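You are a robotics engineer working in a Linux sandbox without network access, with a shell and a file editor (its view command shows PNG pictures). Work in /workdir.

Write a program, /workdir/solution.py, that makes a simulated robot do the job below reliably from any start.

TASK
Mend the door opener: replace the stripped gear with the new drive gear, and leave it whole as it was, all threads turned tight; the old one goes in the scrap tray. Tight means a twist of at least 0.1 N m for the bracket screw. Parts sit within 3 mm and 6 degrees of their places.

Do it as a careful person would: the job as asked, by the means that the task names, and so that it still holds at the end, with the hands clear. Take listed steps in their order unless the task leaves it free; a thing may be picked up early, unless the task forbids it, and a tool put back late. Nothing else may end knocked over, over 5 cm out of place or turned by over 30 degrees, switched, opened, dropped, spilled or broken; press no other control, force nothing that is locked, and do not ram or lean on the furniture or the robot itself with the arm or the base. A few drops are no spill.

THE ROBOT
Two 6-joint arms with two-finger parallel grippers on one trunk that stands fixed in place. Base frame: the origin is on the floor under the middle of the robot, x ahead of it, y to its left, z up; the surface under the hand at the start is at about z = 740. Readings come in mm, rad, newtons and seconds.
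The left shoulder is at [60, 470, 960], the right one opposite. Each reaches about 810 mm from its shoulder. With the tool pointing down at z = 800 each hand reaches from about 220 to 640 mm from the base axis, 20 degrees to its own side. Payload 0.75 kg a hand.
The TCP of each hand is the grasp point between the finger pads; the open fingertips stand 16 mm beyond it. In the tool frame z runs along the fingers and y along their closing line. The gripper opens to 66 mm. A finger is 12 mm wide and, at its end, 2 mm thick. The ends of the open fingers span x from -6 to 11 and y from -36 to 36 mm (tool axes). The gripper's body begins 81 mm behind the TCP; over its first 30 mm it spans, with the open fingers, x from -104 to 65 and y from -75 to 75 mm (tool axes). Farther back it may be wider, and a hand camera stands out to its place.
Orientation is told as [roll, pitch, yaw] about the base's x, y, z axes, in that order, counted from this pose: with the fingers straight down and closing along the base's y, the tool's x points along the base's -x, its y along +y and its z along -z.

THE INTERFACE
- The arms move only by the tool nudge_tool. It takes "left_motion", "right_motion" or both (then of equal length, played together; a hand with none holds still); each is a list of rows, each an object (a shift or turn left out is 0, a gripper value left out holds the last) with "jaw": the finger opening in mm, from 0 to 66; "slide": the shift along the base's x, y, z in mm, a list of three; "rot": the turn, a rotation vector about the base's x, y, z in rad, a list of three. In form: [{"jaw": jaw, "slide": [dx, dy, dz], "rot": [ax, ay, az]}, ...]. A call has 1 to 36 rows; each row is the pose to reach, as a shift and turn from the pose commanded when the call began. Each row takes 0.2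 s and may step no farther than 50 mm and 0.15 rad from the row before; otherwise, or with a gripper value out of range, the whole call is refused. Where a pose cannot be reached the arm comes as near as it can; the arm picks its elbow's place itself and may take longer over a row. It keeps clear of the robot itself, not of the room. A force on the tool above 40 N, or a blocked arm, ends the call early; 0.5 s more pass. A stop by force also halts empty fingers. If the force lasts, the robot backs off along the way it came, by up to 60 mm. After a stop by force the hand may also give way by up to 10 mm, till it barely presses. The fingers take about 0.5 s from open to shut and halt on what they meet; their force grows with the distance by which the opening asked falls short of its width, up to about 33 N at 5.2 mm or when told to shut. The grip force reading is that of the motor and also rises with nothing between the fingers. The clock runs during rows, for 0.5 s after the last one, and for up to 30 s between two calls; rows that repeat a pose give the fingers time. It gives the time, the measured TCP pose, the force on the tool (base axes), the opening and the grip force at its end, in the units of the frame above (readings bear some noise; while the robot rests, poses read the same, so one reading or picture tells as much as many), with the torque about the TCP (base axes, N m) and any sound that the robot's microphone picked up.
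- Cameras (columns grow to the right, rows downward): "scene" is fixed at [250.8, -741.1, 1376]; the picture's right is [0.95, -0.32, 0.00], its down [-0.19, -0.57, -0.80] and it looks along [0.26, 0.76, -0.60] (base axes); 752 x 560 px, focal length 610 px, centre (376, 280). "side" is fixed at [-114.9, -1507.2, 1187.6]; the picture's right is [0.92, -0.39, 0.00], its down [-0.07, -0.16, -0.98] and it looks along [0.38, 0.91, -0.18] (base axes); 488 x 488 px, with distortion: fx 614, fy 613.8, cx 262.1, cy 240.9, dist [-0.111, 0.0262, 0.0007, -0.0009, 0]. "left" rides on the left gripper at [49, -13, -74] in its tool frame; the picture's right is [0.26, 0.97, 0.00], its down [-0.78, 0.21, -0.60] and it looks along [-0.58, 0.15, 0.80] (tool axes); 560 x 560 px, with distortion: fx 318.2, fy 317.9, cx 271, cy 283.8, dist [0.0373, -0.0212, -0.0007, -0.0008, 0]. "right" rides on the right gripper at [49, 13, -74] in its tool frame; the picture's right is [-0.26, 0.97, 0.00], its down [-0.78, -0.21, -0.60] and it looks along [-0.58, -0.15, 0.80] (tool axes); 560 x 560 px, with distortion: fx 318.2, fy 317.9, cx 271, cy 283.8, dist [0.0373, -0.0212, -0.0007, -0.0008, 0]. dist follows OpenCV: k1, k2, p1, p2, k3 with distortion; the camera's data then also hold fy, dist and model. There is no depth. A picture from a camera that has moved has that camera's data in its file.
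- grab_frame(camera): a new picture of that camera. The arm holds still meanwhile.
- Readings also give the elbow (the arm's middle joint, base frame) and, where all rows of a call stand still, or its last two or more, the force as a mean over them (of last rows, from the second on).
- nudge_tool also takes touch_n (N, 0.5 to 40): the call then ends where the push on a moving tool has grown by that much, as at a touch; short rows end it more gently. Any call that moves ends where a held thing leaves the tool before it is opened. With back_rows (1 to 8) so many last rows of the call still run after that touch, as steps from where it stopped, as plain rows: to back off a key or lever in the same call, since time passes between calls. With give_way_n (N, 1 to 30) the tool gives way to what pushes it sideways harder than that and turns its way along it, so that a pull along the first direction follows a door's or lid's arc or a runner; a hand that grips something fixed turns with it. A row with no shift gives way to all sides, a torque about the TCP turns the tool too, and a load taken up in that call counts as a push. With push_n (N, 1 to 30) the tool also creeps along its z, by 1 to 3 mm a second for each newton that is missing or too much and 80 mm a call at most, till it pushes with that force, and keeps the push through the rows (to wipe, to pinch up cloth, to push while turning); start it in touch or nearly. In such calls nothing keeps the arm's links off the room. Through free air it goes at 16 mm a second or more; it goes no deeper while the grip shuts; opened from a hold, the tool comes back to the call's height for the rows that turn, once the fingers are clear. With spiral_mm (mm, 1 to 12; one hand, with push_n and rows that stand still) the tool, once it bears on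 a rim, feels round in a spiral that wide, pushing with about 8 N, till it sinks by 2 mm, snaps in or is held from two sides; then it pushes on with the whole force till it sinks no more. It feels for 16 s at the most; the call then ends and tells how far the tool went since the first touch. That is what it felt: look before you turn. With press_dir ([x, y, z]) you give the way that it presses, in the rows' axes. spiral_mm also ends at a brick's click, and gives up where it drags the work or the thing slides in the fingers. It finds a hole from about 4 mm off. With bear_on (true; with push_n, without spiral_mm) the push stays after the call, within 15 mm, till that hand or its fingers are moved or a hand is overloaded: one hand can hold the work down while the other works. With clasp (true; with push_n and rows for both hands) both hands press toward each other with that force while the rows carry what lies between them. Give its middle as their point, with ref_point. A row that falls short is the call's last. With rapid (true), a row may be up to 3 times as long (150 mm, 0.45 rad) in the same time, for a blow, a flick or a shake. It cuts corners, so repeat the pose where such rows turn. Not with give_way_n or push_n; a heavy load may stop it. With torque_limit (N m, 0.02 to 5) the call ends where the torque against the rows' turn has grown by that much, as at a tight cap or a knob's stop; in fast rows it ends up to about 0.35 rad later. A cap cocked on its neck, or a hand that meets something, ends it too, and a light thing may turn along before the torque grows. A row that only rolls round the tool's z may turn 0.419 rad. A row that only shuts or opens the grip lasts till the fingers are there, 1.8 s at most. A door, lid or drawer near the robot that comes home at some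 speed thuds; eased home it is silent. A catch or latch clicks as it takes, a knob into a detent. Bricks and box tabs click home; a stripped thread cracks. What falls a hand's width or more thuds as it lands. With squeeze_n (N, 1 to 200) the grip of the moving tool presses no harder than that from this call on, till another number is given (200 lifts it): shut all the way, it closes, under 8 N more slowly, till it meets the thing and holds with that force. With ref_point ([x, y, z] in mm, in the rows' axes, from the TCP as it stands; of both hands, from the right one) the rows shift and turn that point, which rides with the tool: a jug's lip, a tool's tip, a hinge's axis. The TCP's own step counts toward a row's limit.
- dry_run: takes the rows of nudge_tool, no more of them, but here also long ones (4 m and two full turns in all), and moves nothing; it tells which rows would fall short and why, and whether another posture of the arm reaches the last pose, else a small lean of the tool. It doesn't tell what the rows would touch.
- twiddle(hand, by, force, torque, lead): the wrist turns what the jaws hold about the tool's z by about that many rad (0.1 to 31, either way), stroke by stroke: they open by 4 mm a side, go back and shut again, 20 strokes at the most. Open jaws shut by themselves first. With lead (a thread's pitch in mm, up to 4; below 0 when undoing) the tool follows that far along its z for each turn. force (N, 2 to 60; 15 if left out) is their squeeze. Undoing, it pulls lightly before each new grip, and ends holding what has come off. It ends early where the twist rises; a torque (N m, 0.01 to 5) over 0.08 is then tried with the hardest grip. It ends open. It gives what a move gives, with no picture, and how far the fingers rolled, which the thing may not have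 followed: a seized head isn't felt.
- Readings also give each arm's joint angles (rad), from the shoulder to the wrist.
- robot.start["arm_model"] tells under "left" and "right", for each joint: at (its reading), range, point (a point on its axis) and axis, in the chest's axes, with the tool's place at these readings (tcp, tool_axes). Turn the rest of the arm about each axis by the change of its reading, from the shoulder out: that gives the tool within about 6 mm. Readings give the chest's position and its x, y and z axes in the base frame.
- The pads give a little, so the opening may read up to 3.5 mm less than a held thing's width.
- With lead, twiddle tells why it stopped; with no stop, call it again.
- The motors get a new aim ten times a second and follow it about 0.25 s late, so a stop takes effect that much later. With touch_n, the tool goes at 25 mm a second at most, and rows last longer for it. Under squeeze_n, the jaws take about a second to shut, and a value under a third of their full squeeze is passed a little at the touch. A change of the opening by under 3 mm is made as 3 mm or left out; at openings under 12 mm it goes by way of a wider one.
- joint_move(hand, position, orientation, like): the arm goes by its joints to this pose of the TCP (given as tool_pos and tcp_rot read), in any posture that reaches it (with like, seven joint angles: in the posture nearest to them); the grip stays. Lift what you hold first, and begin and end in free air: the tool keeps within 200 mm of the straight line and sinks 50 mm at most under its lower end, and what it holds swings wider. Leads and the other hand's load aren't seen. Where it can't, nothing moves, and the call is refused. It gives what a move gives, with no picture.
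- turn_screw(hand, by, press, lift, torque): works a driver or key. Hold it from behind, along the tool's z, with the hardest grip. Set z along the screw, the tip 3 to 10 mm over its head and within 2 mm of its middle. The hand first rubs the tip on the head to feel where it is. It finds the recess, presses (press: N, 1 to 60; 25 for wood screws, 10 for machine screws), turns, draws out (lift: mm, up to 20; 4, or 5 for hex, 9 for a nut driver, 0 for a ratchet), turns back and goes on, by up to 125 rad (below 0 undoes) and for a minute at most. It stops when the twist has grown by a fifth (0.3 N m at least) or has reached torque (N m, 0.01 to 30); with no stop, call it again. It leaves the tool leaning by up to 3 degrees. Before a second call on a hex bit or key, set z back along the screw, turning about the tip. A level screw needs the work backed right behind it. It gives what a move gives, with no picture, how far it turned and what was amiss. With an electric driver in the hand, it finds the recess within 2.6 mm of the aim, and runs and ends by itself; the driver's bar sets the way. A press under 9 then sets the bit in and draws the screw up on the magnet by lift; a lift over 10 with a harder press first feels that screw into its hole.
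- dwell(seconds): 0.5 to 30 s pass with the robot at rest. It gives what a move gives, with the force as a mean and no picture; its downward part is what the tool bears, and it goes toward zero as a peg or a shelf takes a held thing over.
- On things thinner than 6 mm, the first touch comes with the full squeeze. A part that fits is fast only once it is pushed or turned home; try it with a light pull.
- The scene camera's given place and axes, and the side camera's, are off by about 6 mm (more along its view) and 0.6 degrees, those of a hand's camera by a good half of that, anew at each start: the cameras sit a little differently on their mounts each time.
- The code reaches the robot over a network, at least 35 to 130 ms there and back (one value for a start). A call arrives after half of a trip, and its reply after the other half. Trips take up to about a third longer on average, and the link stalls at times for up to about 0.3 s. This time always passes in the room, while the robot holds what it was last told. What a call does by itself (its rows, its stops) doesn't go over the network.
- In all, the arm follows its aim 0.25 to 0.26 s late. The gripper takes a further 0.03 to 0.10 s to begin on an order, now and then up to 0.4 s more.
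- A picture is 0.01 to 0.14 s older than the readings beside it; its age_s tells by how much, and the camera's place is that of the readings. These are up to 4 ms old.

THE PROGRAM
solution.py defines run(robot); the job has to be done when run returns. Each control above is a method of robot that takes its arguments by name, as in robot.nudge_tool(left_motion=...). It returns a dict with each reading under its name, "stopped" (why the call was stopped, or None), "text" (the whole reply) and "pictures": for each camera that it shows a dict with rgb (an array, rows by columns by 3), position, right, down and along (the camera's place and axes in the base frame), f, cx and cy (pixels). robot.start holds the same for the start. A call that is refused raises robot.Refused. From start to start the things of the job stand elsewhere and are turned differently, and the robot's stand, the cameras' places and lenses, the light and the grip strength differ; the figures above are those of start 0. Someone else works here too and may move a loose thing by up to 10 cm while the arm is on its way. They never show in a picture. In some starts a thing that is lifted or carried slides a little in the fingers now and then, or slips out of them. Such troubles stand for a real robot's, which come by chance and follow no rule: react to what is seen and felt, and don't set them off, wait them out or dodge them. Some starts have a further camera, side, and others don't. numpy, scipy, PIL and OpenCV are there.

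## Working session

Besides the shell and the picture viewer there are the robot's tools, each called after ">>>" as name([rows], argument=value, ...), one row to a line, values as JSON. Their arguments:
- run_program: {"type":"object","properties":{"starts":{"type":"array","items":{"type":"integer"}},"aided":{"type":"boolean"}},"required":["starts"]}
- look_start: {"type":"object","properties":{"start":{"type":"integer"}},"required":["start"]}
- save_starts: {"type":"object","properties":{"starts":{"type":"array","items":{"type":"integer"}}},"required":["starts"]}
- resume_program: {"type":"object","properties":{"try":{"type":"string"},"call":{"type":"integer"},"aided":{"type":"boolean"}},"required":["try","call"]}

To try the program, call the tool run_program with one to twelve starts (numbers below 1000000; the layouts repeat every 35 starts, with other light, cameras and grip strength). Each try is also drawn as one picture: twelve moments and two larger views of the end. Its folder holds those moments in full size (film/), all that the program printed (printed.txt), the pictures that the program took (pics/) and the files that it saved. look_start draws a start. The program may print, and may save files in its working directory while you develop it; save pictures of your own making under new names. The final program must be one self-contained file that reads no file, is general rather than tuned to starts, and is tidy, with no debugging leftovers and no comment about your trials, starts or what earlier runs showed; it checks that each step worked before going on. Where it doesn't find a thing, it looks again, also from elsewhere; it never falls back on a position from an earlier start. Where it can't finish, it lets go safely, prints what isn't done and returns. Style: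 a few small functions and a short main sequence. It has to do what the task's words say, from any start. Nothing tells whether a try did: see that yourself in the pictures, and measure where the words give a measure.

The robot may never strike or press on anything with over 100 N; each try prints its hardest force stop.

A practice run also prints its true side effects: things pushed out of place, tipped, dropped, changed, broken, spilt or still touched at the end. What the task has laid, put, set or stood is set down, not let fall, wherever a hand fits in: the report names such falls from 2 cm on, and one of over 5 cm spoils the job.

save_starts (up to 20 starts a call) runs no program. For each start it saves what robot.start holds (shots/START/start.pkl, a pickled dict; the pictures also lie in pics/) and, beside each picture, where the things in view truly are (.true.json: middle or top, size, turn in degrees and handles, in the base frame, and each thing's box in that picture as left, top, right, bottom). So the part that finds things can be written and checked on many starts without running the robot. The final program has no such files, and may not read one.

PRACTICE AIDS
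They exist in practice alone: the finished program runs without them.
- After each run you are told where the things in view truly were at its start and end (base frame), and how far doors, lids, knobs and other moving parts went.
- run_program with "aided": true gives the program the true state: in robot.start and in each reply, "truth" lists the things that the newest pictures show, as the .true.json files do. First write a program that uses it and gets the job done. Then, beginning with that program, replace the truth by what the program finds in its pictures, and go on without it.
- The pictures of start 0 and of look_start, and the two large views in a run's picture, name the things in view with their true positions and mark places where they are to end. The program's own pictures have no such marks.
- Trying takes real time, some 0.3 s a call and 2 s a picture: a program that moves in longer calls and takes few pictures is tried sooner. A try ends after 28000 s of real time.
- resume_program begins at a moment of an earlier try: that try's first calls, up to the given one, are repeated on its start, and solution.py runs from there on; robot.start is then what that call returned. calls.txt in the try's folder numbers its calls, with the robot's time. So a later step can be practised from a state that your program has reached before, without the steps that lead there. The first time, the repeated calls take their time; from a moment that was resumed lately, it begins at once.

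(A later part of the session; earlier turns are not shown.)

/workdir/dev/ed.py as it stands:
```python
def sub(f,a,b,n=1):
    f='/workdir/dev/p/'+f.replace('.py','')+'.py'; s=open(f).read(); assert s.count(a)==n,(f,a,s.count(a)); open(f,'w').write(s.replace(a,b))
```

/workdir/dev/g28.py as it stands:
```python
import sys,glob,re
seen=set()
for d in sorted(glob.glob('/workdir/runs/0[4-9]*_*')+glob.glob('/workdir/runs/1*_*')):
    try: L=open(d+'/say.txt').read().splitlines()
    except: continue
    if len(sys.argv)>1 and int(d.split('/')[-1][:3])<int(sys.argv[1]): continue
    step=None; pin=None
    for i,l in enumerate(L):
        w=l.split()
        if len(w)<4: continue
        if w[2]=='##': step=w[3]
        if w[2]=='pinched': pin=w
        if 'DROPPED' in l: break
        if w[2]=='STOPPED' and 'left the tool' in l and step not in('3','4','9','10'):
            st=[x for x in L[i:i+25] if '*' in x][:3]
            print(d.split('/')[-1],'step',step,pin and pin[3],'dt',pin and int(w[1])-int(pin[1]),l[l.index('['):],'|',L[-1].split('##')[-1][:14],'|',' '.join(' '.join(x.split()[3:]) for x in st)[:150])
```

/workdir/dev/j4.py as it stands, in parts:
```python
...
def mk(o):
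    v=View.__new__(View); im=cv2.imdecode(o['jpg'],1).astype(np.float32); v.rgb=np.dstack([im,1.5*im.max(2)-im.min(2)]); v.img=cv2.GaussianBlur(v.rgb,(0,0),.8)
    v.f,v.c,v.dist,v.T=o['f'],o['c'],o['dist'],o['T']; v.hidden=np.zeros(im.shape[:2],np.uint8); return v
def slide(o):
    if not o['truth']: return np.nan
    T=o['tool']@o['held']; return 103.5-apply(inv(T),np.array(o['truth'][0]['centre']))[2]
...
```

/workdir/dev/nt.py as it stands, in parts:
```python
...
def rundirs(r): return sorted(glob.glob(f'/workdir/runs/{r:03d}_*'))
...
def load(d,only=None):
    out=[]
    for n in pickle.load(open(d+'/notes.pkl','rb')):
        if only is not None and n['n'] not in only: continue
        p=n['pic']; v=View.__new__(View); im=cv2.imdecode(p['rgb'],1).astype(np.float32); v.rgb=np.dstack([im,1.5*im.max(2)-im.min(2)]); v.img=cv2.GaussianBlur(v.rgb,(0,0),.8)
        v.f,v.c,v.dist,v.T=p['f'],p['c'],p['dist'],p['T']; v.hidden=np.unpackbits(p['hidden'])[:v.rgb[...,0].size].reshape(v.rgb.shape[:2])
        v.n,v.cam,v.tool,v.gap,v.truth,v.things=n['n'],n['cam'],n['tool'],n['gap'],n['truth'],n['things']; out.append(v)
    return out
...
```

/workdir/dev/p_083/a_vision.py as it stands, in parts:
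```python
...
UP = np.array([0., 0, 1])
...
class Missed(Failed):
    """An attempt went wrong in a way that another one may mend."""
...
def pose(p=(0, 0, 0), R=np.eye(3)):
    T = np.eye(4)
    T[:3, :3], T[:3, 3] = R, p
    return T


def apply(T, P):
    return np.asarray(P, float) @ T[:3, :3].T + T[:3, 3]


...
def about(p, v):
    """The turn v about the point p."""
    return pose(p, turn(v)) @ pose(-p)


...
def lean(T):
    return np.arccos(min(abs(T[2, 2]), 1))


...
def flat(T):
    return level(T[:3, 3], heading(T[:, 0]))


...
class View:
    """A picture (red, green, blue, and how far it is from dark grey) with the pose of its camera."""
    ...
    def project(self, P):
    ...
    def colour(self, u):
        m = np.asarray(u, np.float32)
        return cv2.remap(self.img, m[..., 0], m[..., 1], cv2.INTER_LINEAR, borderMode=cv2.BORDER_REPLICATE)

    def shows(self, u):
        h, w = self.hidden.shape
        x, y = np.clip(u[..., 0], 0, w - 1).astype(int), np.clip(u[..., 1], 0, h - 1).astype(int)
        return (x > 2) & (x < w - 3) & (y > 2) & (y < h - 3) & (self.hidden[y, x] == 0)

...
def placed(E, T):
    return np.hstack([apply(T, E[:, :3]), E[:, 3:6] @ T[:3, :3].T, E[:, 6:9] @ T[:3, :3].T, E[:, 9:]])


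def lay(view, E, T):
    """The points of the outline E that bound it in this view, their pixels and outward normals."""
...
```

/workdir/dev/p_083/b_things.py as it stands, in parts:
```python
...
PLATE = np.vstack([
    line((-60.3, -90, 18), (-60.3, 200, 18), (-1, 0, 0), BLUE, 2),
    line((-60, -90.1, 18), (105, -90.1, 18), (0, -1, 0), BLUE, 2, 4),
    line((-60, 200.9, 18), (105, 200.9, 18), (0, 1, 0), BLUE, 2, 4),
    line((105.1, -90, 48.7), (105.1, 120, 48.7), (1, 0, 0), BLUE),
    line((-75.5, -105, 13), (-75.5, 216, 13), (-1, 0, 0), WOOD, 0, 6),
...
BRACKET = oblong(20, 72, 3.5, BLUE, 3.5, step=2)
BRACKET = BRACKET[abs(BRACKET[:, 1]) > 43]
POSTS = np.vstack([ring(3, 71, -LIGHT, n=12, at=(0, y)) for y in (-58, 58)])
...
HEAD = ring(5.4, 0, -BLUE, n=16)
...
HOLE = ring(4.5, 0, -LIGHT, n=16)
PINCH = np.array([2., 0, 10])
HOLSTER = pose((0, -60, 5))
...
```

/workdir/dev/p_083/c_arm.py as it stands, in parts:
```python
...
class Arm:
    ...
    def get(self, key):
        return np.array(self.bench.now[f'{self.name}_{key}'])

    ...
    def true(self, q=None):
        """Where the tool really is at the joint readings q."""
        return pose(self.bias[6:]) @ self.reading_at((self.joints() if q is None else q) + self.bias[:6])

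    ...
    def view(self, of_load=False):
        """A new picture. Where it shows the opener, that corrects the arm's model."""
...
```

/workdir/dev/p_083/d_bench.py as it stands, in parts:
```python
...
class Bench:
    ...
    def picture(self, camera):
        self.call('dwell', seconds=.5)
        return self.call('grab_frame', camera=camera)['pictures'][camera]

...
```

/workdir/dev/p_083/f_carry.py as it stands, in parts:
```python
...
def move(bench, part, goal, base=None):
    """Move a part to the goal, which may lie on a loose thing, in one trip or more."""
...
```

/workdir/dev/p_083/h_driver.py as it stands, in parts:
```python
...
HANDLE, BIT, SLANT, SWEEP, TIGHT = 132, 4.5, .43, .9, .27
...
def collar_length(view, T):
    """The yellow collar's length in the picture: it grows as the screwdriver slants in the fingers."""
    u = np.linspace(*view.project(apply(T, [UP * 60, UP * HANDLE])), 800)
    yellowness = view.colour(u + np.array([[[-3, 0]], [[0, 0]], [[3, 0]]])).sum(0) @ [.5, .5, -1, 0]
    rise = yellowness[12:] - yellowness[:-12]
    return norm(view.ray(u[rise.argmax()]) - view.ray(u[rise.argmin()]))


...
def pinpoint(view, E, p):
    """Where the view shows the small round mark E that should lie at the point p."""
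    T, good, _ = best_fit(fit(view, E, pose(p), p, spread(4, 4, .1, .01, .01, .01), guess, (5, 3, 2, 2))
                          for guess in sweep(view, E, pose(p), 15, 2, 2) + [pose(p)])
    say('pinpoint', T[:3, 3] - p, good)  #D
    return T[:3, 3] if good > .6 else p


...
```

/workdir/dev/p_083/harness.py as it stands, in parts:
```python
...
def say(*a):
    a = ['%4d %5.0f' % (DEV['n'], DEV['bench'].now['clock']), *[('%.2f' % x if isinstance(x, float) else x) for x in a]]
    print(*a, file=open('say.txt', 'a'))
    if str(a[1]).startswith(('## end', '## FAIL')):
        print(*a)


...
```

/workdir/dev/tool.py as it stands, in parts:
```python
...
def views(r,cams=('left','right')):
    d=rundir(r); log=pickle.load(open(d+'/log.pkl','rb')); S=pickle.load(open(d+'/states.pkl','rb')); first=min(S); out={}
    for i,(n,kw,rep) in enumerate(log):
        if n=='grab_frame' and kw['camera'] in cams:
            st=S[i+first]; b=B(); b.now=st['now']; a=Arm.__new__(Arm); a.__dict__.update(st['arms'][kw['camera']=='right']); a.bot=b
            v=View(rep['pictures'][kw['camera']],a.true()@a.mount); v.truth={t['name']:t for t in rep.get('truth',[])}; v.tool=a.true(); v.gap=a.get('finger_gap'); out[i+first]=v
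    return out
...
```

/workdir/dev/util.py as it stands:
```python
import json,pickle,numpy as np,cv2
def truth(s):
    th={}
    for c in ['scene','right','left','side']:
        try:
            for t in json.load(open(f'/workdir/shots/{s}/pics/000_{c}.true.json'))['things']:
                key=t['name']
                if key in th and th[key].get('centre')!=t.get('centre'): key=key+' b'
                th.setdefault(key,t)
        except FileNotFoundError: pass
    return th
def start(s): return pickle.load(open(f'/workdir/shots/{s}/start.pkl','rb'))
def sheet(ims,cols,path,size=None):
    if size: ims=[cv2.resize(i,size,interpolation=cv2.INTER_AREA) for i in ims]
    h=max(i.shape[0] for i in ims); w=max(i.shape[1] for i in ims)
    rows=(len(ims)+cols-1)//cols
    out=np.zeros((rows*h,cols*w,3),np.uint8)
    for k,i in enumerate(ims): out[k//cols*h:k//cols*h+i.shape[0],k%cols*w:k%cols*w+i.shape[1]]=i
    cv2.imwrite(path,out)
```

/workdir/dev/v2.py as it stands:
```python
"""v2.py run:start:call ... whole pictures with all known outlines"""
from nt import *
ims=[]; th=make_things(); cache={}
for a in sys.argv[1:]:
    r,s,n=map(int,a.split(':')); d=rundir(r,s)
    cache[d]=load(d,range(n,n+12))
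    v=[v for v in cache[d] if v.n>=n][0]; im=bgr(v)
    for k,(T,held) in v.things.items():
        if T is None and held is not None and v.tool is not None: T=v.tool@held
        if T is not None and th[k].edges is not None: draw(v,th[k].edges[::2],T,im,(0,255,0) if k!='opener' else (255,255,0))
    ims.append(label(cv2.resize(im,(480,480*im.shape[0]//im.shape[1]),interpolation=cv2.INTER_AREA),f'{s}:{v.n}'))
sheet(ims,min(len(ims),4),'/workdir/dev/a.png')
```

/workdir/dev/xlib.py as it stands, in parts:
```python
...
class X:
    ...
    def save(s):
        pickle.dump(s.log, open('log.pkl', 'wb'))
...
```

View /workdir/dev/a.png

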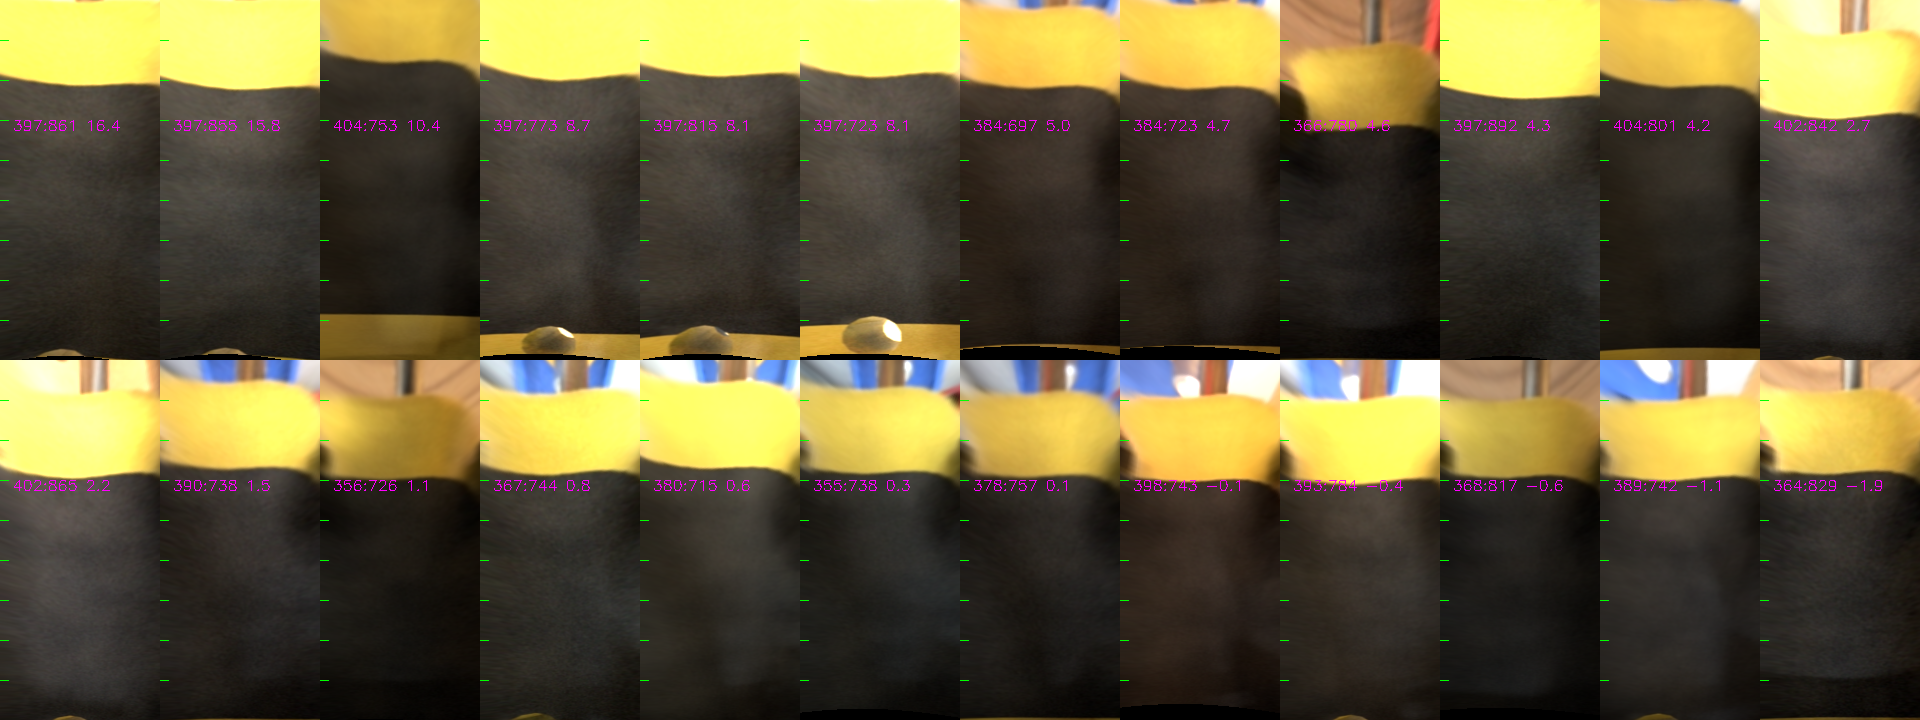

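```bash
cd /workdir/dev; cat > j5.py <<'E'
from j4 import *
SLEEVE=189.3
def slide_of(view, T):
    slides = np.arange(25, -25, -.25)
    u = view.project(apply(T, [[(-10, y, SLEEVE - s) for s in slides] for y in (-8.4, 8.4)]))
    r, g, b, _ = view.colour(u).mean(0).T
    bare = b < .3 * (r + g) - 8
    return (slides[bare.argmax()],1) if bare.any() else (min(0, slides[u[..., 1].min(0) > len(view.rgb)].max()),0)
R=[]
for o in H:
    v=mk(o); s,k=slide_of(v,o['was']); t=slide(o)
    R.append((s,k,t,collar_length(v,o['was']),lean(o['held'])-SLANT))
    if k and abs(s)>1.5 or abs(s-t)>2.5 or s<0 and not k: print(o['d'],o['n'],np.array(R[-1]).round(3).tolist())
R=np.array(R); k=R[:,1]>0; print(k.mean(), np.nanmedian((R[:,0]-R[:,2])[k]), np.nanstd((R[:,0]-R[:,2])[k]), np.nanmedian(R[~k,2]),np.nanstd(R[~k,2]))
E
python3 j5.py
```

```text
079_start350 717 [-11.5, 1.0, 1.824, 0.178, -0.024]
079_start351 809 [-0.5, 1.0, 2.255, 0.155, -0.006]
079_start353 727 [-17.5, 1.0, -0.765, 0.176, -0.006]
079_start353 751 [-20.25, 1.0, -0.309, 0.167, -0.037]
079_start353 778 [-24.0, 1.0, -0.045, 0.162, -0.053]
079_start355 791 [0.0, 0.0, 2.619, 0.184, 0.008]
079_start356 670 [-6.0, 1.0, -0.656, 0.175, -0.022]
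079_start356 690 [-6.5, 1.0, -0.391, 0.177, -0.02]
079_start356 726 [-2.25, 0.0, 1.146, 0.174, -0.034]
079_start357 872 [-0.25, 1.0, 2.84, 0.169, -0.039]
079_start358 671 [-1.75, 1.0, -0.612, 0.166, 0.002]
079_start358 691 [-1.75, 1.0, -0.465, 0.166, 0.006]
079_start358 741 [-2.0, 1.0, -0.677, 0.167, 0.008]
079_start358 782 [-2.0, 1.0, -0.558, 0.17, 0.019]
080_start363 729 [-3.5, 1.0, -0.79, 0.165, 0.023]
080_start363 767 [-3.25, 1.0, -0.547, 0.164, 0.023]
080_start363 833 [-3.5, 1.0, -1.162, 0.164, 0.024]
080_start365 784 [0.0, 1.0, 3.067, 0.159, -0.033]
080_start366 780 [-0.5, 1.0, 4.607, 0.163, -0.062]
080_start367 808 [-1.5, 1.0, 2.479, 0.169, -0.01]
080_start372 781 [-0.75, 1.0, 4.136, 0.163, 0.016]
081_start369 754 [-2.25, 1.0, 0.528, 0.166, -0.006]
081_start369 777 [-2.25, 1.0, -0.154, 0.171, 0.008]
081_start369 818 [-3.25, 1.0, -1.071, 0.171, 0.009]
081_start369 824 [-5.5, 1.0, -1.624, 0.171, 0.009]
081_start369 833 [-3.0, 1.0, -1.298, 0.17, 0.008]
081_start374 789 [0.0, 1.0, 2.958, 0.15, -0.073]
081_start375 777 [-2.5, 0.0, -1.579, 0.183, 0.013]
081_start375 802 [-2.5, 0.0, -0.137, 0.174, -0.015]
081_start375 842 [-2.5, 0.0, -3.748, 0.174, -0.015]
081_start376 768 [-2.0, 1.0, -0.619, 0.166, 0.013]
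081_start376 795 [-2.0, 1.0, 0.209, 0.166, 0.015]
081_start376 840 [-1.75, 1.0, -1.855, 0.161, -0.003]
081_start377 730 [-1.75, 1.0, -0.18, 0.171, 0.016]
081_start377 766 [-1.75, 1.0, -0.537, 0.178, 0.035]
081_start377 807 [-2.0, 1.0, -0.158, 0.176, 0.031]
081_start378 799 [-0.5, 1.0, 2.629, 0.159, -0.024]
081_start380 715 [-2.5, 1.0, 0.556, 0.172, 0.006]
081_start380 741 [-2.5, 1.0, -0.057, 0.165, -0.014]
081_start380 784 [-2.75, 0.0, 1.228, 0.163, -0.019]
081_start383 767 [2.5, 1.0, 1.823, 0.153, -0.018]
081_start383 797 [2.25, 1.0, 2.581, 0.153, -0.019]
081_start383 839 [2.0, 1.0, 2.4, 0.157, -0.004]
081_start383 876 [1.75, 1.0, 3.976, 0.159, 0.007]
081_start384 697 [2.75, 1.0, 4.993, 0.155, -0.029]
081_start384 723 [2.5, 1.0, 4.681, 0.158, -0.015]
081_start384 764 [0.0, 0.0, 2.783, 0.161, -0.005]
082_start384 724 [-19.75, 1.0, 1.098, 0.181, -0.013]
082_start384 750 [-22.25, 1.0, 1.032, 0.181, -0.01]
082_start384 780 [0.0, 0.0, 4.07, 0.164, -0.068]
082_start386 771 [-18.5, 1.0, 0.55, 0.181, -0.002]
082_start386 803 [-0.25, 0.0, 0.56, 0.18, -0.009]
082_start388 742 [-0.25, 0.0, -0.839, 0.183, 0.009]
082_start388 766 [-0.25, 0.0, 0.385, 0.182, 0.002]
082_start388 810 [-0.25, 0.0, -0.275, 0.177, -0.018]
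082_start388 848 [-0.25, 0.0, -1.515, 0.179, -0.016]
082_start389 707 [-1.75, 1.0, -0.888, 0.16, -0.024]
082_start389 778 [-1.5, 1.0, 1.085, 0.153, -0.064]
082_start390 780 [-0.75, 1.0, 2.273, 0.168, 0.025]
082_start392 817 [-0.5, 1.0, 2.397, 0.166, -0.036]
082_start394 756 [0.0, 1.0, 3.341, 0.16, -0.066]
082_start395 736 [-4.25, 1.0, 0.267, 0.176, -0.028]
082_start395 769 [-8.0, 1.0, -0.269, 0.171, -0.043]
082_start395 792 [-6.25, 1.0, 0.079, 0.169, -0.051]
082_start395 830 [-6.25, 1.0, 3.077, 0.166, -0.068]
083_start385 770 [-1.75, 1.0, -0.394, 0.165, -0.03]
083_start385 799 [-1.75, 1.0, 1.247, 0.166, -0.023]
083_start391 727 [-1.25, 0.0, -0.038, 0.147, -0.123]
083_start391 762 [-0.75, 0.0, 0.604, 0.161, -0.047]
083_start391 803 [-0.75, 0.0, -1.099, 0.165, -0.036]
083_start396 739 [-2.25, 0.0, -1.051, 0.182, 0.01]
083_start396 772 [-2.0, 0.0, -1.353, 0.174, -0.016]
083_start396 821 [-2.0, 0.0, -0.224, 0.17, -0.03]
083_start397 723 [8.0, 1.0, 8.062, 0.147, -0.0]
083_start397 773 [5.75, 1.0, 8.67, 0.174, 0.1]
083_start397 815 [5.5, 1.0, 8.14, 0.176, 0.109]
083_start397 855 [-0.5, 1.0, 15.813, 0.192, 0.168]
083_start397 861 [-1.0, 1.0, 16.419, 0.194, 0.175]
083_start397 892 [-24.0, 1.0, 4.279, 0.237, 0.334]
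083_start398 822 [-22.5, 1.0, 0.14, 0.187, -0.011]
083_start400 691 [-18.0, 1.0, 0.021, 0.18, 0.015]
083_start400 724 [-23.5, 1.0, 0.286, 0.173, -0.007]
083_start400 765 [-1.0, 0.0, -1.192, 0.171, -0.024]
083_start402 761 [-2.25, 1.0, -1.378, 0.164, -0.037]
083_start402 788 [-2.25, 1.0, -0.814, 0.164, -0.034]
083_start402 825 [-2.25, 1.0, 0.766, 0.166, -0.032]
083_start402 831 [-2.25, 1.0, 1.528, 0.167, -0.032]
083_start402 842 [-2.0, 1.0, 2.681, 0.167, -0.03]
083_start402 848 [-2.0, 1.0, 2.616, 0.166, -0.028]
083_start402 859 [-2.0, 1.0, 2.523, 0.166, -0.028]
083_start402 865 [-2.0, 1.0, 2.173, 0.166, -0.027]
083_start404 753 [10.5, 1.0, 10.396, 0.133, -0.005]
083_start404 801 [2.0, 1.0, 4.153, 0.158, 0.019]
083_start404 828 [1.75, 1.0, 3.508, 0.161, 0.033]
083_start404 909 [2.5, 1.0, 3.648, 0.146, -0.039]
083_start405 763 [-5.25, 1.0, 0.148, 0.169, -0.022]
083_start405 805 [-1.75, 0.0, 1.7, 0.168, -0.02]
0.7857142857142857 -1.7111791286159814 5.6307044435662625 0.05413338534219747 1.4082913222429474
```

```bash
cd /workdir/dev; cat > j6.py <<'E'
import sys,glob,pickle,numpy as np,re
F=[];big=[]
for r in map(int,sys.argv[1:]):
  for d in sorted(glob.glob(f'/workdir/runs/{r:03d}_*')):
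    log={n:(kw,rep) for n,name,kw,rep in pickle.load(open(d+'/log.pkl','rb'))}
    step=''
    for l in open(d+'/say.txt'):
        w=l.split()
        if len(w)>3 and w[2]=='##': step=w[3]
        if len(w)>3 and w[2]=='land':
            n=int(w[0]); kw,_=log.get(n+1,({},0)); h='left' if 'left_motion' in kw else 'right'
            f=log[n][1].get(h+'_ft_force')
            if f is None: continue
            F.append(f[2])
            if f[2]>16: big.append((d[-12:],step,n,f[2],l.split('land')[1].strip()))
print(len(F),np.percentile(F,[0,1,50,90,99,99.9,100]))
for b in big[:60]: print(*b)
E
python3 j6.py 81 82 83
```

```text
6445 [-5.4    -3.4     0.7     2.4     6.624  30.3232 38.3   ]
083_start397 11 730 17.5 [-0.38  1.07  9.32]
083_start397 11 731 20.1 [-0.32  0.9   9.1 ]
083_start397 11 732 18.8 [-0.29  0.68  9.1 ]
083_start397 11 733 24.2 [-0.17  0.38  9.1 ]
083_start397 11 734 22.8 [-0.11  0.37  9.04]
083_start397 11 735 24.6 [0.02 0.3  9.04]
083_start397 11 736 26.9 [0.04 0.23 9.04]
083_start397 11 737 28.3 [-0.    1.17  8.72]
083_start397 11 738 33.4 [-0.09  1.02  8.73]
083_start397 11 739 34.5 [0.1  0.91 8.84]
083_start397 11 740 37.2 [-0.35  0.74  8.74]
083_start397 11 741 38.3 [-0.85  0.99  8.42]
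083_start397 11 788 16.6 [0.33 0.4  6.99]
083_start397 11 789 17.2 [0.01 0.41 6.7 ]
083_start397 11 790 18.6 [-0.05  0.54  6.72]
083_start397 11 791 21.2 [0.09 0.48 6.76]
083_start397 11 792 20.1 [0.13 0.43 6.87]
083_start397 11 793 23.8 [-0.13  0.52  6.88]
083_start397 11 794 22.8 [-0.45  0.55  6.69]
083_start399 8 652 17.6 [ 0.17 -0.05  6.78]
083_start399 8 653 18.1 [ 0.76 -0.07  6.72]
083_start399 8 654 17.5 [ 0.67 -0.19  6.71]
083_start399 8 655 21.7 [0.13 0.2  6.66]
083_start404 11 761 19.8 [-0.89  0.57 11.4 ]
083_start404 11 762 17.2 [-0.59  1.15 11.4 ]
083_start404 11 763 22.4 [-0.31  0.63 11.36]
083_start404 11 764 22.4 [-1.11  0.36 11.37]
083_start404 11 765 29.1 [-1.27  0.85 11.31]
083_start404 11 766 27.5 [-0.9   0.68 11.29]
083_start404 11 767 24.5 [-0.71  1.35 11.19]
083_start404 11 768 26.5 [-1.02  2.32 11.  ]
083_start404 11 769 27.1 [-1.43  1.75 10.98]
083_start404 11 770 31.3 [-1.19  1.89 10.68]
083_start404 11 771 31.7 [-1.    1.25 10.49]
083_start404 11 772 36.8 [-2.49  1.46  7.59]
```

```bash
cd /workdir; awk '$1>=625 && $1<=672' runs/083_start399/say.txt | cut -c1-210 | head -70; cat dev/h1.py
```

```text
 626  1017   locate left [ 1.18  0.32 -0.56] [-0.18 -0.1   0.16] 1.00 [0.61 2.   0.3 ]
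 626  1017 in hand bracket [-2.41  0.17  2.68] [-0.07 -8.85  0.29] 0.39 at [453.14  58.3  872.87] 39.8
 626  1017    * bearing bracket [451.0, 39.0, 874.0] -90.00 3
 626  1017    * bracket screw [293.0, 52.0, 744.0] 87.00 78
 626  1017    * bracket screw [450.0, -19.0, 869.0] 78.00 3
 626  1017   route left [453.  59. 885.] [] [397.  57. 901.]
 627  1021 peek [ -1.21 -54.36   1.83] -0.47
 629  1022   locate left [0. 0. 0.] [0. 0. 0.] 0.00 [1.37 2.27 1.93]
 629  1022   route left [398.  56. 899.] [] [452.  57. 886.]
 632  1026   locate left [0.22 0.05 0.  ] [-0.06  0.02  0.03] 1.00 [0.6  1.97 0.26]
 632  1026 in hand bracket [-2.39  0.16  2.74] [-0.06 -8.88  0.27] 0.40 at [452.94  57.08 874.43] 39.8
 632  1026    * bearing bracket [451.0, 38.0, 875.0] -91.00 3
 632  1026    * bracket screw [293.0, 52.0, 744.0] 87.00 78
 632  1026    * bracket screw [449.0, -20.0, 871.0] 77.00 3
 635  1029     land [-0.17 -1.22 29.3 ]
 636  1030     land [-0.67 -0.49 28.31]
 637  1031     land [-0.88  0.47 25.61]
 638  1033     land [-0.73  0.24 23.51]
 639  1034     land [-0.45  0.86 17.99]
 640  1035     land [-0.32  0.64 15.89]
 641  1036     land [-0.44  1.11 11.98]
 642  1037     land [-0.91  1.38  6.87]
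 643  1038     land [-0.16  0.56  6.87]
 644  1040     land [0.09 0.17 6.77]
 645  1041     land [0.36 0.14 6.76]
 646  1042     land [ 0.61 -0.06  6.75]
 647  1043     land [-0.    0.45  6.75]
 648  1044     land [0.55 0.07 6.79]
 649  1045     land [0.4  0.12 6.79]
 650  1047     land [0.23 0.19 6.89]
 651  1048     land [ 0.67 -0.3   6.88]
 652  1049     land [ 0.17 -0.05  6.78]
 653  1050     land [ 0.76 -0.07  6.72]
 654  1051     land [ 0.67 -0.19  6.71]
 655  1052     land [0.13 0.2  6.66]
 656  1054     landed [ 1.55 -0.67  6.25] [-11.2  12.6  24.3] 20
 657  1071    seek [-5.75 -1.12 49.23] [ 7.1 -4.7  3.7]  None
 659  1089    seek [-12.49  -2.72  49.17] [ 10.3 -10.    6.4]  None
 661  1108    seek [-20.42  -4.66  48.87] [ 10.4 -10.    6.1]  None
 663  1127    seek [-35.5   -6.59  27.7 ] [ 0.8 -0.6 -0.3]  it sank and bears again, or is held from two sides; the comm None
 665  1138    seek [-46.78 -15.64 -17.47] [ 0.3 -6.   6.3]  None
 666  1138 pressed [-46.89 -15.75 -17.16] [-1.9  3.9 -2.8]
 666  1138    * bearing bracket [407.0, 23.0, 791.0] -84.00 6
 666  1138    * bracket screw [293.0, 52.0, 744.0] 87.00 78
 666  1138    * bracket screw [412.0, -34.0, 780.0] 84.00 6
 670  1144   locate left [0.19 0.03 0.06] [ 0.   -0.04 -0.01] 0.38 [0.48 0.7  0.53]
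 670  1144 spot on shaft bracket [ 0.32 -0.01  0.3 ] [ 0.01  0.   -1.43] 0.01
 670  1144    * bearing bracket [388.0, 27.0, 765.0] -70.00 15
 670  1144    * bracket screw [293.0, 52.0, 744.0] 87.00 78
 670  1144    * bracket screw [401.0, -26.0, 769.0] 87.00 85
 670  1144 MISSED the bracket is not where it was
 670  1144   route left [396.  34. 887.] [] [ 402.   89. 1030.]
"""h1.py run start a b name... : truth of things per call"""
import sys,pickle,glob,numpy as np
r,s,a,b=map(int,sys.argv[1:5]); d=glob.glob(f'/workdir/runs/{r:03d}_start{s}')[0]
for n,name,kw,rep in pickle.load(open(d+'/log.pkl','rb')):
    if a<=n<=b:
        hand=[k[:-7] for k in kw if k.endswith('_motion')]
        h=hand[0] if hand else kw.get('hand')
        print(n,name,h,*( [np.round(rep[h+'_tool_pos'],1),rep[h+'_ft_force'],rep[h+'_finger_gap']] if h else []),[(t['centre'],t.get('yaw'),t.get('tilt')) for t in rep.get('truth',[]) if any(x in t['name'] for x in sys.argv[5:]) and 'centre' in t],rep.get('heard') or '',str(rep.get('stopped') or '')[:60])
```

```bash
cd /workdir; awk '$1>=545 && $1<=626' runs/083_start399/say.txt | cut -c1-190 | grep -v '\* bracket screw' | head -80
```

```text
 548   898 pressed [ 0.16  0.32 -0.1 ] [-5.2  5.   9.6]
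 552   904   locate left [ 0.78 -0.    0.09] [0.01 0.02 0.12] 0.87 [0.41 0.39 0.48]
 552   904 spot on shaft new gear [ 0.36  0.42 -0.28] [-0.02 -0.07  0.  ] 0.73
 552   904 ## 8 put the bracket back
 552   904 choose bracket left cost 5.87 tilt 0.00 [319. -19. 758.] 0.01 42 [452.  59. 812.] -0.76 25
 553   905   route left [450.  61. 888.] [array([450.,  61., 896.]), array([436.,  52., 903.]), array([407.,  34., 901.]), array([378.,  16., 883.])] [320. -20. 807.]
 560   915   locate left [0. 0. 0.] [-0.  0. -0.] 0.00 [2.61 2.71 3.68]
 560   915 spot bracket [ 1.96 -0.8  -1.18] [ 0.02 -0.01 -0.01] 0.94
 560   915    * bearing bracket [319.0, -20.0, 763.0] -62.00 0
 564   921 pinched bracket [ 0.42 -0.22  1.33] 39.8 [-4.4  9.9  1. ]
 565   923    ease [ -0.62   1.64 -23.38] [ 4.8 -9.3 -7.4]
 566   925    ease [ -1.05   2.5  -16.6 ] [ 0.9 -1.1 -7.2]
 567   926    ease [-0.47  1.88 -6.71] [  6.  -11.7  -5.7]
 568   928    ease [-0.68  2.57 -2.32] [ 3.5 -8.2 -6.2]
 568   928   route left [322. -19. 797.] [array([375.,  13., 882.]), array([406.,  31., 903.]), array([429.,  44., 902.]), array([452.,  57., 894.])] [452.  57. 886.]
 569   931 STOPPED stopped in row 6 (left hand): the held thing left the tool; the commanded pose is now the measured one [372.61  11.68 874.95] 0.0
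 570   932 MISSED the left arm was stopped on its way
 573   936   route left [372.  11. 903.] [] [322. -21. 806.]
 576   939   locate left [0. 0. 0.] [-0.  0.  0.] 0.00 [2.62 2.74 3.73]
 576   939 spot bracket [23.94 20.2  -2.86] [ -1.59  -0.37 -12.71] 0.58
 576   939    * bearing bracket [344.0, -1.0, 755.0] -75.00 14
 576   939 aslant bracket [347.89  -0.96 748.28] 14.24 0.97
 576   939   route left [323. -21. 808.] [] [ 402.   89. 1030.]
 579   944   locate left [-0.98  1.49  1.94] [ 0.18  0.19 -0.06] 0.97 [1.03 1.06 0.42]
 579   944 choose bracket left cost 131.75 tilt 0.00 [348.  -1. 748.] -0.18 34 [452.  59. 812.] -0.76 30
 580   945   route left [ 402.   92. 1032.] [] [345.  -3. 802.]
 583   950   locate left [-2.64 -1.53 -0.82] [-0.31  0.16  0.01] 0.83 [0.61 0.7  0.96]
 583   950 spot bracket [-3.02 -0.37  1.51] [-0.09  0.07 -0.06] 0.92
 583   950    * bearing bracket [344.0, -1.0, 755.0] -75.00 14
 583   950 aslant bracket [344.84  -1.26 749.83] 14.03 0.92
 591   960 pinched bracket [-13.38 -14.34   9.62] 0.0 [-6.1 -0.6 26.1]
 593   964 MISSED the bracket was not gripped well
 593   964   route left [352.  -3. 798.] [] [ 402.   89. 1030.]
 596   969   locate left [1.37 2.04 0.6 ] [ 0.29 -0.07  0.03] 0.89 [1.02 1.1  0.43]
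 596   969 choose bracket left cost 131.31 tilt 0.00 [345.  -1. 750.] -0.18 36 [452.  59. 812.] -0.76 25
 597   970   route left [ 406.   91. 1017.] [] [343.  -3. 799.]
 600   975   locate left [-2.73 -1.34 -0.69] [-0.17  0.06 -0.13] 0.38 [1.06 1.02 1.07]
 600   975 spot bracket [19.97 20.58  1.47] [-0.02 -0.02  4.24] 0.48
 600   975    * bearing bracket [365.0, 6.0, 759.0] -72.00 17
 600   975 MISSED the bracket has moved
 600   975   route left [340.  -0. 783.] [] [ 402.   89. 1030.]
 603   980   locate left [ 0.2  -0.18 -0.22] [0.02 0.02 0.08] 0.88 [1.08 1.12 0.44]
 603   980 choose bracket left cost 169.96 tilt 0.00 [365.  19. 751.] -0.15 11 [452.  59. 812.] -0.76 25
 604   981   route left [ 404.   90. 1023.] [array([368.,  25., 850.]), array([363.,  17., 824.])] [363.  17. 800.]
 609   989   locate left [-1.92 -1.29 -0.55] [-0.21  0.09 -0.02] 0.65 [0.58 0.84 0.93]
 609   989 spot bracket [-9.12  6.41  8.37] [-0.3  -0.13  0.86] 0.57
 609   989    * bearing bracket [365.0, 6.0, 759.0] -72.00 17
 613   996 pinched bracket [-0.53  0.18 -0.16] 39.8 [0.1 0.8 4.3]
 614   998    ease [ -1.3    1.3  -26.06] [ 3.  -5.3 -6.8]
 615  1000    ease [ -2.55   2.91 -19.55] [ 1.2 -3.3 -7.9]
 616  1002    ease [ -2.37   3.48 -12.36] [ 2.5 -4.8 -7. ]
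 617  1004    ease [-2.02  3.53 -6.48] [-0.1 -2.  -6.4]
 618  1006    ease [-2.12  2.4  -2.66] [ 3.  -6.6 -5.8]
 618  1006   route left [352.  26. 800.] [array([359.,  28., 838.]), array([374.,  33., 874.]), array([402.,  42., 899.]), array([424.,  48., 901.]), array([452.,  57., 894.])] [452.  57. 88
 626  1017   locate left [ 1.18  0.32 -0.56] [-0.18 -0.1   0.16] 1.00 [0.61 2.   0.3 ]
 626  1017 in hand bracket [-2.41  0.17  2.68] [-0.07 -8.85  0.29] 0.39 at [453.14  58.3  872.87] 39.8
 626  1017    * bearing bracket [451.0, 39.0, 874.0] -90.00 3
 626  1017   route left [453.  59. 885.] [] [397.  57. 901.]
```

```bash
cd /workdir/dev; python3 g28.py 57 | tail -60 | cut -c1-170
```

```text
057_start16 step 2 sprocket dt 14 [328.92  88.72 903.69] 0.0 |  FAILED in 2 | chain sprocket [25.0, 124.0, 148.0] -46.00 0
057_start4 step 14 sprocket dt 2 [396.77 456.2  779.8 ] 0.0 |  end 17 cpu 41 | chain sprocket [398.0, 456.0, 748.0] -43.00 0 chain sprocket [398.0, 456.0, 748.0] -43.00 0
059_start28 step 5 bracket dt 17 [457.84 -49.51 897.26] 0.0 |  FAILED in 9 | bearing bracket [289.0, -64.0, 746.0] -18.00 180 bracket screw [75.0, -76.0, 144.0] 117.00 78
059_start31 step 2 sprocket dt 17 [271.81 161.41 796.15] 0.0 |  end 17 cpu 34 | chain sprocket [277.0, 165.0, 748.0] -91.00 0 chain sprocket [277.0, 165.0, 748.0] -91.00 
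062_start20 step end None dt None [460.87   8.81 841.7 ] 0.0 | 1650  2761 ST  | 
062_start20 step end None dt None [462.54  10.9  838.14] 0.0 | 1650  2761 ST  | 
062_start20 step end None dt None [448.62  15.79 832.01] 0.0 | 1650  2761 ST  | 
063_start20 step end None dt None [464.1   15.16 846.96] 0.0 |  716  1295 ST  | bracket screw [450.0, 18.0, 812.0] 33.00 0 bracket screw [450.0, -98.0, 811.0] -85.00 0 br
067_start11 step 2 sprocket dt 10 [463.3  -97.01 894.73] 0.0 |  FAILED in 2 | chain sprocket [444.0, -138.0, 827.0] 83.00 167
068_start111 step 5 bracket dt 5 [384.43   9.08 842.84] 11.9 |  end 17 cpu 40 | bearing bracket [400.0, 10.0, 818.0] -89.00 0 bracket screw [400.0, 68.0, 817.0] -59.00 0 
068_start111 step 14 sprocket dt 4 [369.02 283.77 794.13] 0.0 |  end 17 cpu 40 | chain sprocket [385.0, 288.0, 748.0] -67.00 0 chain sprocket [385.0, 288.0, 748.0] -67.00
070_start109 step 2 shaft dt 4 [349.41  55.1  882.37] 0.0 |  end 14 cpu 34 | shaft cap [350.0, 60.0, 851.0] -89.00 0 shaft cap [350.0, 60.0, 851.0] -89.00 0 shaft cap [35
070_start137 step 8 sprocket dt 258 [442.95   0.8  836.55] 0.0 |  FAILED in 9 | bracket screw [450.0, 118.0, 817.0] -79.00 0 bracket screw [450.0, 2.0, 812.0] 141.00 0 br
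071_start109 step 5 shaft dt 3 [349.52  55.5  881.72] 0.0 |  end 6 cpu 20. | shaft cap [350.0, 60.0, 851.0] -89.00 0 shaft cap [350.0, 60.0, 851.0] -89.00 0 shaft cap [35
071_start109 step 5 shaft dt 4 [348.68  56.01 881.22] 0.0 |  end 6 cpu 20. | shaft cap [350.0, 60.0, 851.0] -88.00 0 shaft cap [350.0, 60.0, 851.0] -88.00 0 shaft cap [35
071_start109 step 5 shaft dt 6 [349.94  54.99 885.12] 0.0 |  end 6 cpu 20. | shaft cap [350.0, 60.0, 851.0] -90.00 0 shaft cap [350.0, 60.0, 851.0] -90.00 0 shaft cap [35
071_start109 step 5 shaft dt 5 [350.03  54.35 886.44] 0.0 |  end 6 cpu 20. | shaft cap [350.0, 60.0, 851.0] -92.00 0 shaft cap [350.0, 60.0, 851.0] -92.00 0 shaft cap [35
071_start109 step 5 shaft dt 3 [349.26  55.73 881.55] 0.0 |  end 6 cpu 20. | shaft cap [350.0, 60.0, 851.0] -89.00 0 shaft cap [350.0, 60.0, 851.0] -89.00 0 shaft cap [35
071_start128 step 2 shaft dt 6 [336.5  -23.91 887.25] 0.0 |  end 6 cpu 16. | shaft cap [350.0, -40.0, 851.0] -86.00 0 shaft cap [350.0, -40.0, 851.0] -86.00 0 shaft cap [
072_start107 step 8 bracket dt 15 [318.06  -2.64 864.13] 0.0 |  end 17 cpu 36 | bearing bracket [305.0, -14.0, 763.0] -62.00 8 bracket screw [279.0, 36.0, 749.0] -32.00 2
072_start148 step 5 bracket dt 8 [463.45  58.42 863.94] 11.6 |  end 17 cpu 37 | bearing bracket [450.0, 60.0, 818.0] -89.00 0 bracket screw [447.0, 119.0, 817.0] -42.00 3
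072_start154 step 8 bracket dt 15 [306.36 -13.37 892.07] 0.0 |  FAILED in 8 | bearing bracket [339.0, -8.0, 755.0] -73.00 27 bracket screw [320.0, 46.0, 749.0] -81.00 35 
079_start353 step 6 stripped dt 4 [442.71  54.9  824.39] 11.5 |  end 17 cpu 34 | stripped gear [450.0, 60.0, 789.0] -87.00 0 stripped gear [450.0, 60.0, 789.0] -87.00 0
080_start362 step 2 sprocket dt 12 [340.9  173.95 903.29] 0.0 |  FAILED in 2 | chain sprocket [351.0, 157.0, 774.0] 21.00 130
080_start370 step 8 bracket dt 16 [ 496.18 -119.04  905.32] 0.0 |  FAILED in 9 | bearing bracket [397.0, -114.0, 769.0] -123.00 163 bracket screw [298.0, -152.0, 744.0] 1
081_start369 step 14 sprocket dt 2 [281.73 -15.3  772.87] 0.0 |  end 17 cpu 35 | chain sprocket [295.0, -7.0, 748.0] -101.00 0 chain sprocket [295.0, -7.0, 748.0] -101.00
081_start381 step 7 new dt 8 [489.99 284.11 858.78] 0.0 |  end 17 cpu 45 | 
083_start399 step 8 bracket dt 10 [372.61  11.68 874.95] 0.0 |  FAILED in 8 | bearing bracket [344.0, -1.0, 755.0] -75.00 14 bracket screw [293.0, 52.0, 744.0] 87.00 78 b
083_start402 step 8 bracket dt 7 [271.94 -51.49 793.57] 0.0 |  FAILED in 13 | bearing bracket [269.0, -49.0, 763.0] -48.00 0 bracket screw [231.0, -6.0, 756.0] -50.00 0 b
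```

```bash
cd /workdir/dev; python3 - <<'E'
from ed import sub
sub('h_driver', '''HANDLE, BIT, SLANT, SWEEP, TIGHT = 132, 4.5, .43, .9, .27''', '''HANDLE, SLEEVE, BIT, SLANT, SWEEP, TIGHT = 132, 189.3, 4.5, .43, .9, .27''')
sub('h_driver', '''def sight_tip(arm, views):
    """Note how the screwdriver sits in the fingers: roughly by its collar, then by its tip if that is in the picture."""
    driver, view, tool = arm.load, views[-1], arm.true()
    was, driver.collar = driver.collar, collar_length(view, tool @ driver.held)
    driver.held = about(PINCH, [0, 3.7 * (driver.collar - (was or driver.collar)), 0]) @ driver.held
    say('collar', driver.collar, driver.held[:3, 3])  #D
''', '''def slide_of(view, T):
    """How far the screwdriver has slid down from the pose T, by the end of its sleeve near the picture's border."""
    slides = np.arange(25, -25, -.25)
    u = view.project(apply(T, [[(-10, y, SLEEVE - slide) for slide in slides] for y in (-8.4, 8.4)]))
    r, g, b, _ = view.colour(u).mean(0).T
    slide = slides[np.argmax((b < .3 * (r + g) - 8) | (u[..., 1].min(0) > len(view.rgb)))]
    return slide if abs(slide) > 3 else 0


def sight_tip(arm, views):
    """Note how the screwdriver sits in the fingers: roughly by its handle, then by its tip if that is in the picture."""
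    driver, view, tool = arm.load, views[-1], arm.true()
    slide, collar = slide_of(view, tool @ driver.held), collar_length(view, tool @ driver.held)
    swing = 3.7 * (collar + .003 * slide - driver.collar) if driver.collar else 0
    driver.held, driver.collar = about(PINCH, [0, swing, 0]) @ driver.held @ pose(-UP * slide), collar
    say('collar', driver.collar, slide, driver.held[:3, 3])  #D
''')
sub('h_driver', '''    """Where the view shows the small round mark E that should lie at the point p."""''', '''    """Where the view shows the small round mark E that should lie at the point p, and how well."""''')
sub('h_driver', '''    return T[:3, 3] if good > .6 else p
''', '''    return T[:3, 3], good
''')
sub('h_driver', '''        head = pinpoint(view, HEAD, place) + shift
''', '''        head, good = pinpoint(view, HEAD, place)
        head = (head if good > .6 else place) + shift
''')
sub('h_driver', '''    if good < .45:
        raise Missed('the screwdriver block was not seen')
    block.T = flat(T)
    hole = pinpoint(view, HOLE, apply(block.T @ HOLSTER, UP * 65))
''', '''    hole, clear = pinpoint(view, HOLE, apply(flat(T) @ HOLSTER, UP * 65))
    if min(good / .2, clear / .5) < 1:
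        raise Missed('the hole in the screwdriver block was not seen')
    block.T = flat(T)
''')
sub('c_arm', '''        The point stays clear above the goal until it is centred; then it is led to that depth below it.
        """
        for left in range(20, -1, -1):
''', '''        The point stays clear above the goal until it is centred; then it is led to that depth below it.
        An early touch ends the move.
        """
        for left in range(20, -1, -1):
''')
sub('c_arm', '''            if centred:
                say('    landed',''', '''            if centred or self.get('ft_force')[2] > 16:
                say('    landed',''')
E
python3 v2.py 83:397:852 83:397:858 83:397:861 83:397:892
```

```text
(no output)
```

View /workdir/dev/a.png

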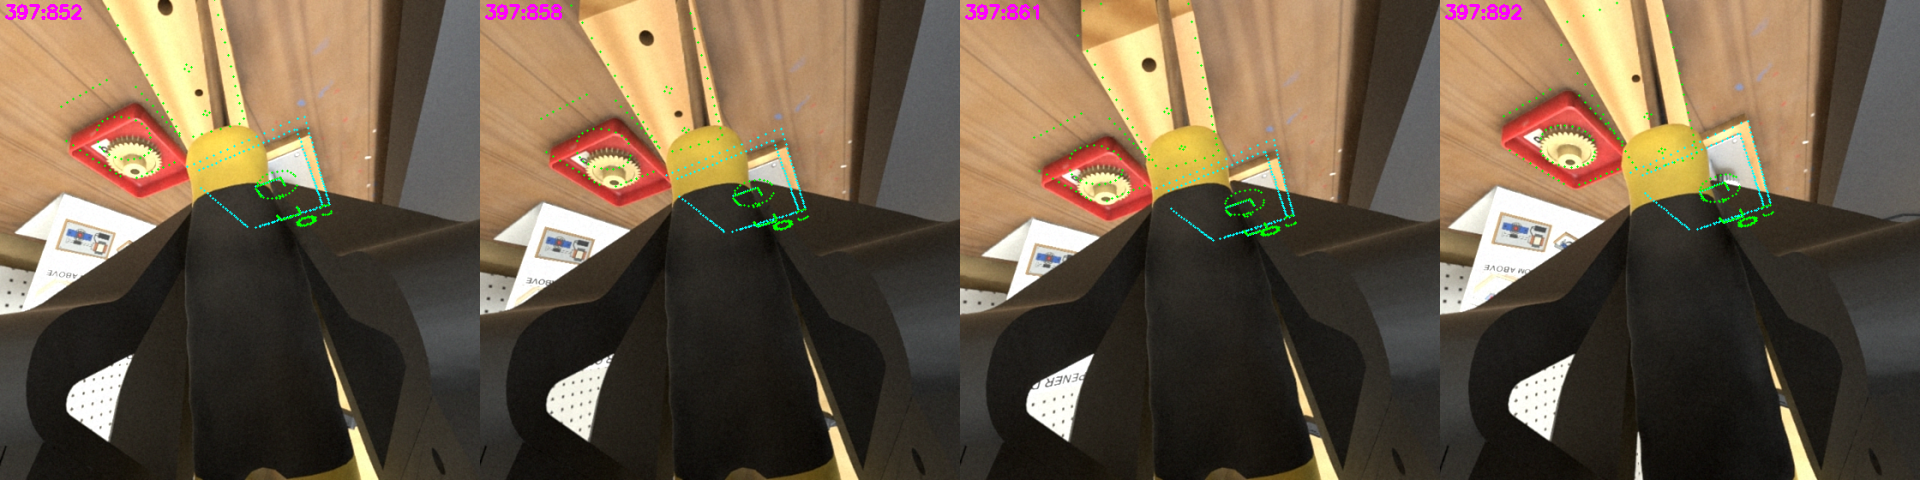

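```bash
cd /workdir/dev; cat > j7.py <<'E'
from nt import *
import re
R=[]
for r in map(int,sys.argv[1:]):
  for d in rundirs(r):
    loc={}; step=0
    for l in open(d+'/say.txt'):
        w=l.split()
        if len(w)>3 and w[2]=='##' and w[3].isdigit(): step=int(w[3])
        if len(w)>3 and w[2]=='locate':
            f=[float(x) for x in re.findall(r'-?\d+\.?\d*',l)]; loc[int(w[0])]=(step,f[2:])
    for n in pickle.load(open(d+'/notes.pkl','rb')):
        if n['n'] not in loc or n['cam']=='scene': continue
        step,f=loc[n['n']]; jump=norm(f[:3])
        if f[6]<min(.42+.015*jump,.75): continue
        p=n['pic']; v=View.__new__(View); v.f,v.c,v.dist,v.T=p['f'],p['c'],p['dist'],p['T']; v.hidden=np.unpackbits(p['hidden'])[:560*560].reshape(560,560)
        O=n['things']['opener'][0]; br=n['things']['bracket'][0]
        on=br is not None and norm((br-O)[:2,3])<8 and br[2,3]>765
        E=np.vstack([PLATE,placed(BRACKET,pose(UP*72))]) if on else np.vstack([PLATE,POSTS])
        sh=v.shows(lay(v,E,O)[1]).mean()
        R.append((int(d.split('start')[-1]),n['n'],step,sh,norm((n['tool']-O)[:2,3]),jump,norm(f[3:6]),f[6],max(f[7:9])))
R=np.array(R); np.save('loc.npy',R)
for lo,hi in ((0,.18),(.18,.22),(.22,.26),(.26,.3),(.3,.4),(.4,1.1)):
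    k=(R[:,3]>=lo)&(R[:,3]<hi)&(R[:,2]>0); print(lo,hi,k.sum(),'jump',np.percentile(R[k,5],[50,90,99,100]),'rot',np.percentile(R[k,6],[50,90,99,100]),'steps',np.bincount(R[k,2].astype(int)))
print(R[(R[:,2]>0)&(R[:,3]<.3)&((R[:,5]>7)|(R[:,6]>1.3))])
k=(R[:,2]>0)&(R[:,4]>250); print(k.sum(), np.percentile(R[k,3],[0,10,50,90]), np.percentile(R[k,5],[50,90,100]))
E
python3 j7.py 80 81 82 83
```

```text
0 0.18 55 jump [1.36 3.42 5.22 5.54] rot [0.17 0.42 0.72 0.91] steps [ 0  2  8  0  0  6  5  3 16  0  0  4  0  5  3  3]
0.18 0.22 44 jump [1.53 3.65 5.62 6.28] rot [0.23 0.56 0.82 0.93] steps [0 3 5 0 0 5 2 7 8 0 0 3 1 8 1 1]
0.22 0.26 51 jump [ 0.84  2.56  9.24 12.75] rot [0.15 0.37 1.56 2.09] steps [ 0  3  4  0  0  4  4  6  5  0  0  8  5 11  1]
0.26 0.3 114 jump [0.47 2.42 4.29 5.71] rot [0.08 0.36 0.62 1.18] steps [ 0 13  5  1  0  1  2  7  5  0  1 34 34  8  2  1]
0.3 0.4 1105 jump [0.5  1.38 4.52 7.13] rot [0.11 0.27 0.52 1.13] steps [  0  18   4 182 161  11   1  47 141 167 171  54  91  24   6  27]
0.4 1.1 1535 jump [ 0.6   1.81  4.   14.29] rot [0.14 0.31 0.58 1.77] steps [  0  76  67 141 193  64  46  58 221 228 131   4  16  45  95 150]
[[397.   852.    13.     0.24 357.14  12.75   2.09   0.68   2.52]]
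121 [0.15 0.17 0.31 0.47] [ 1.09  4.57 12.75]
```

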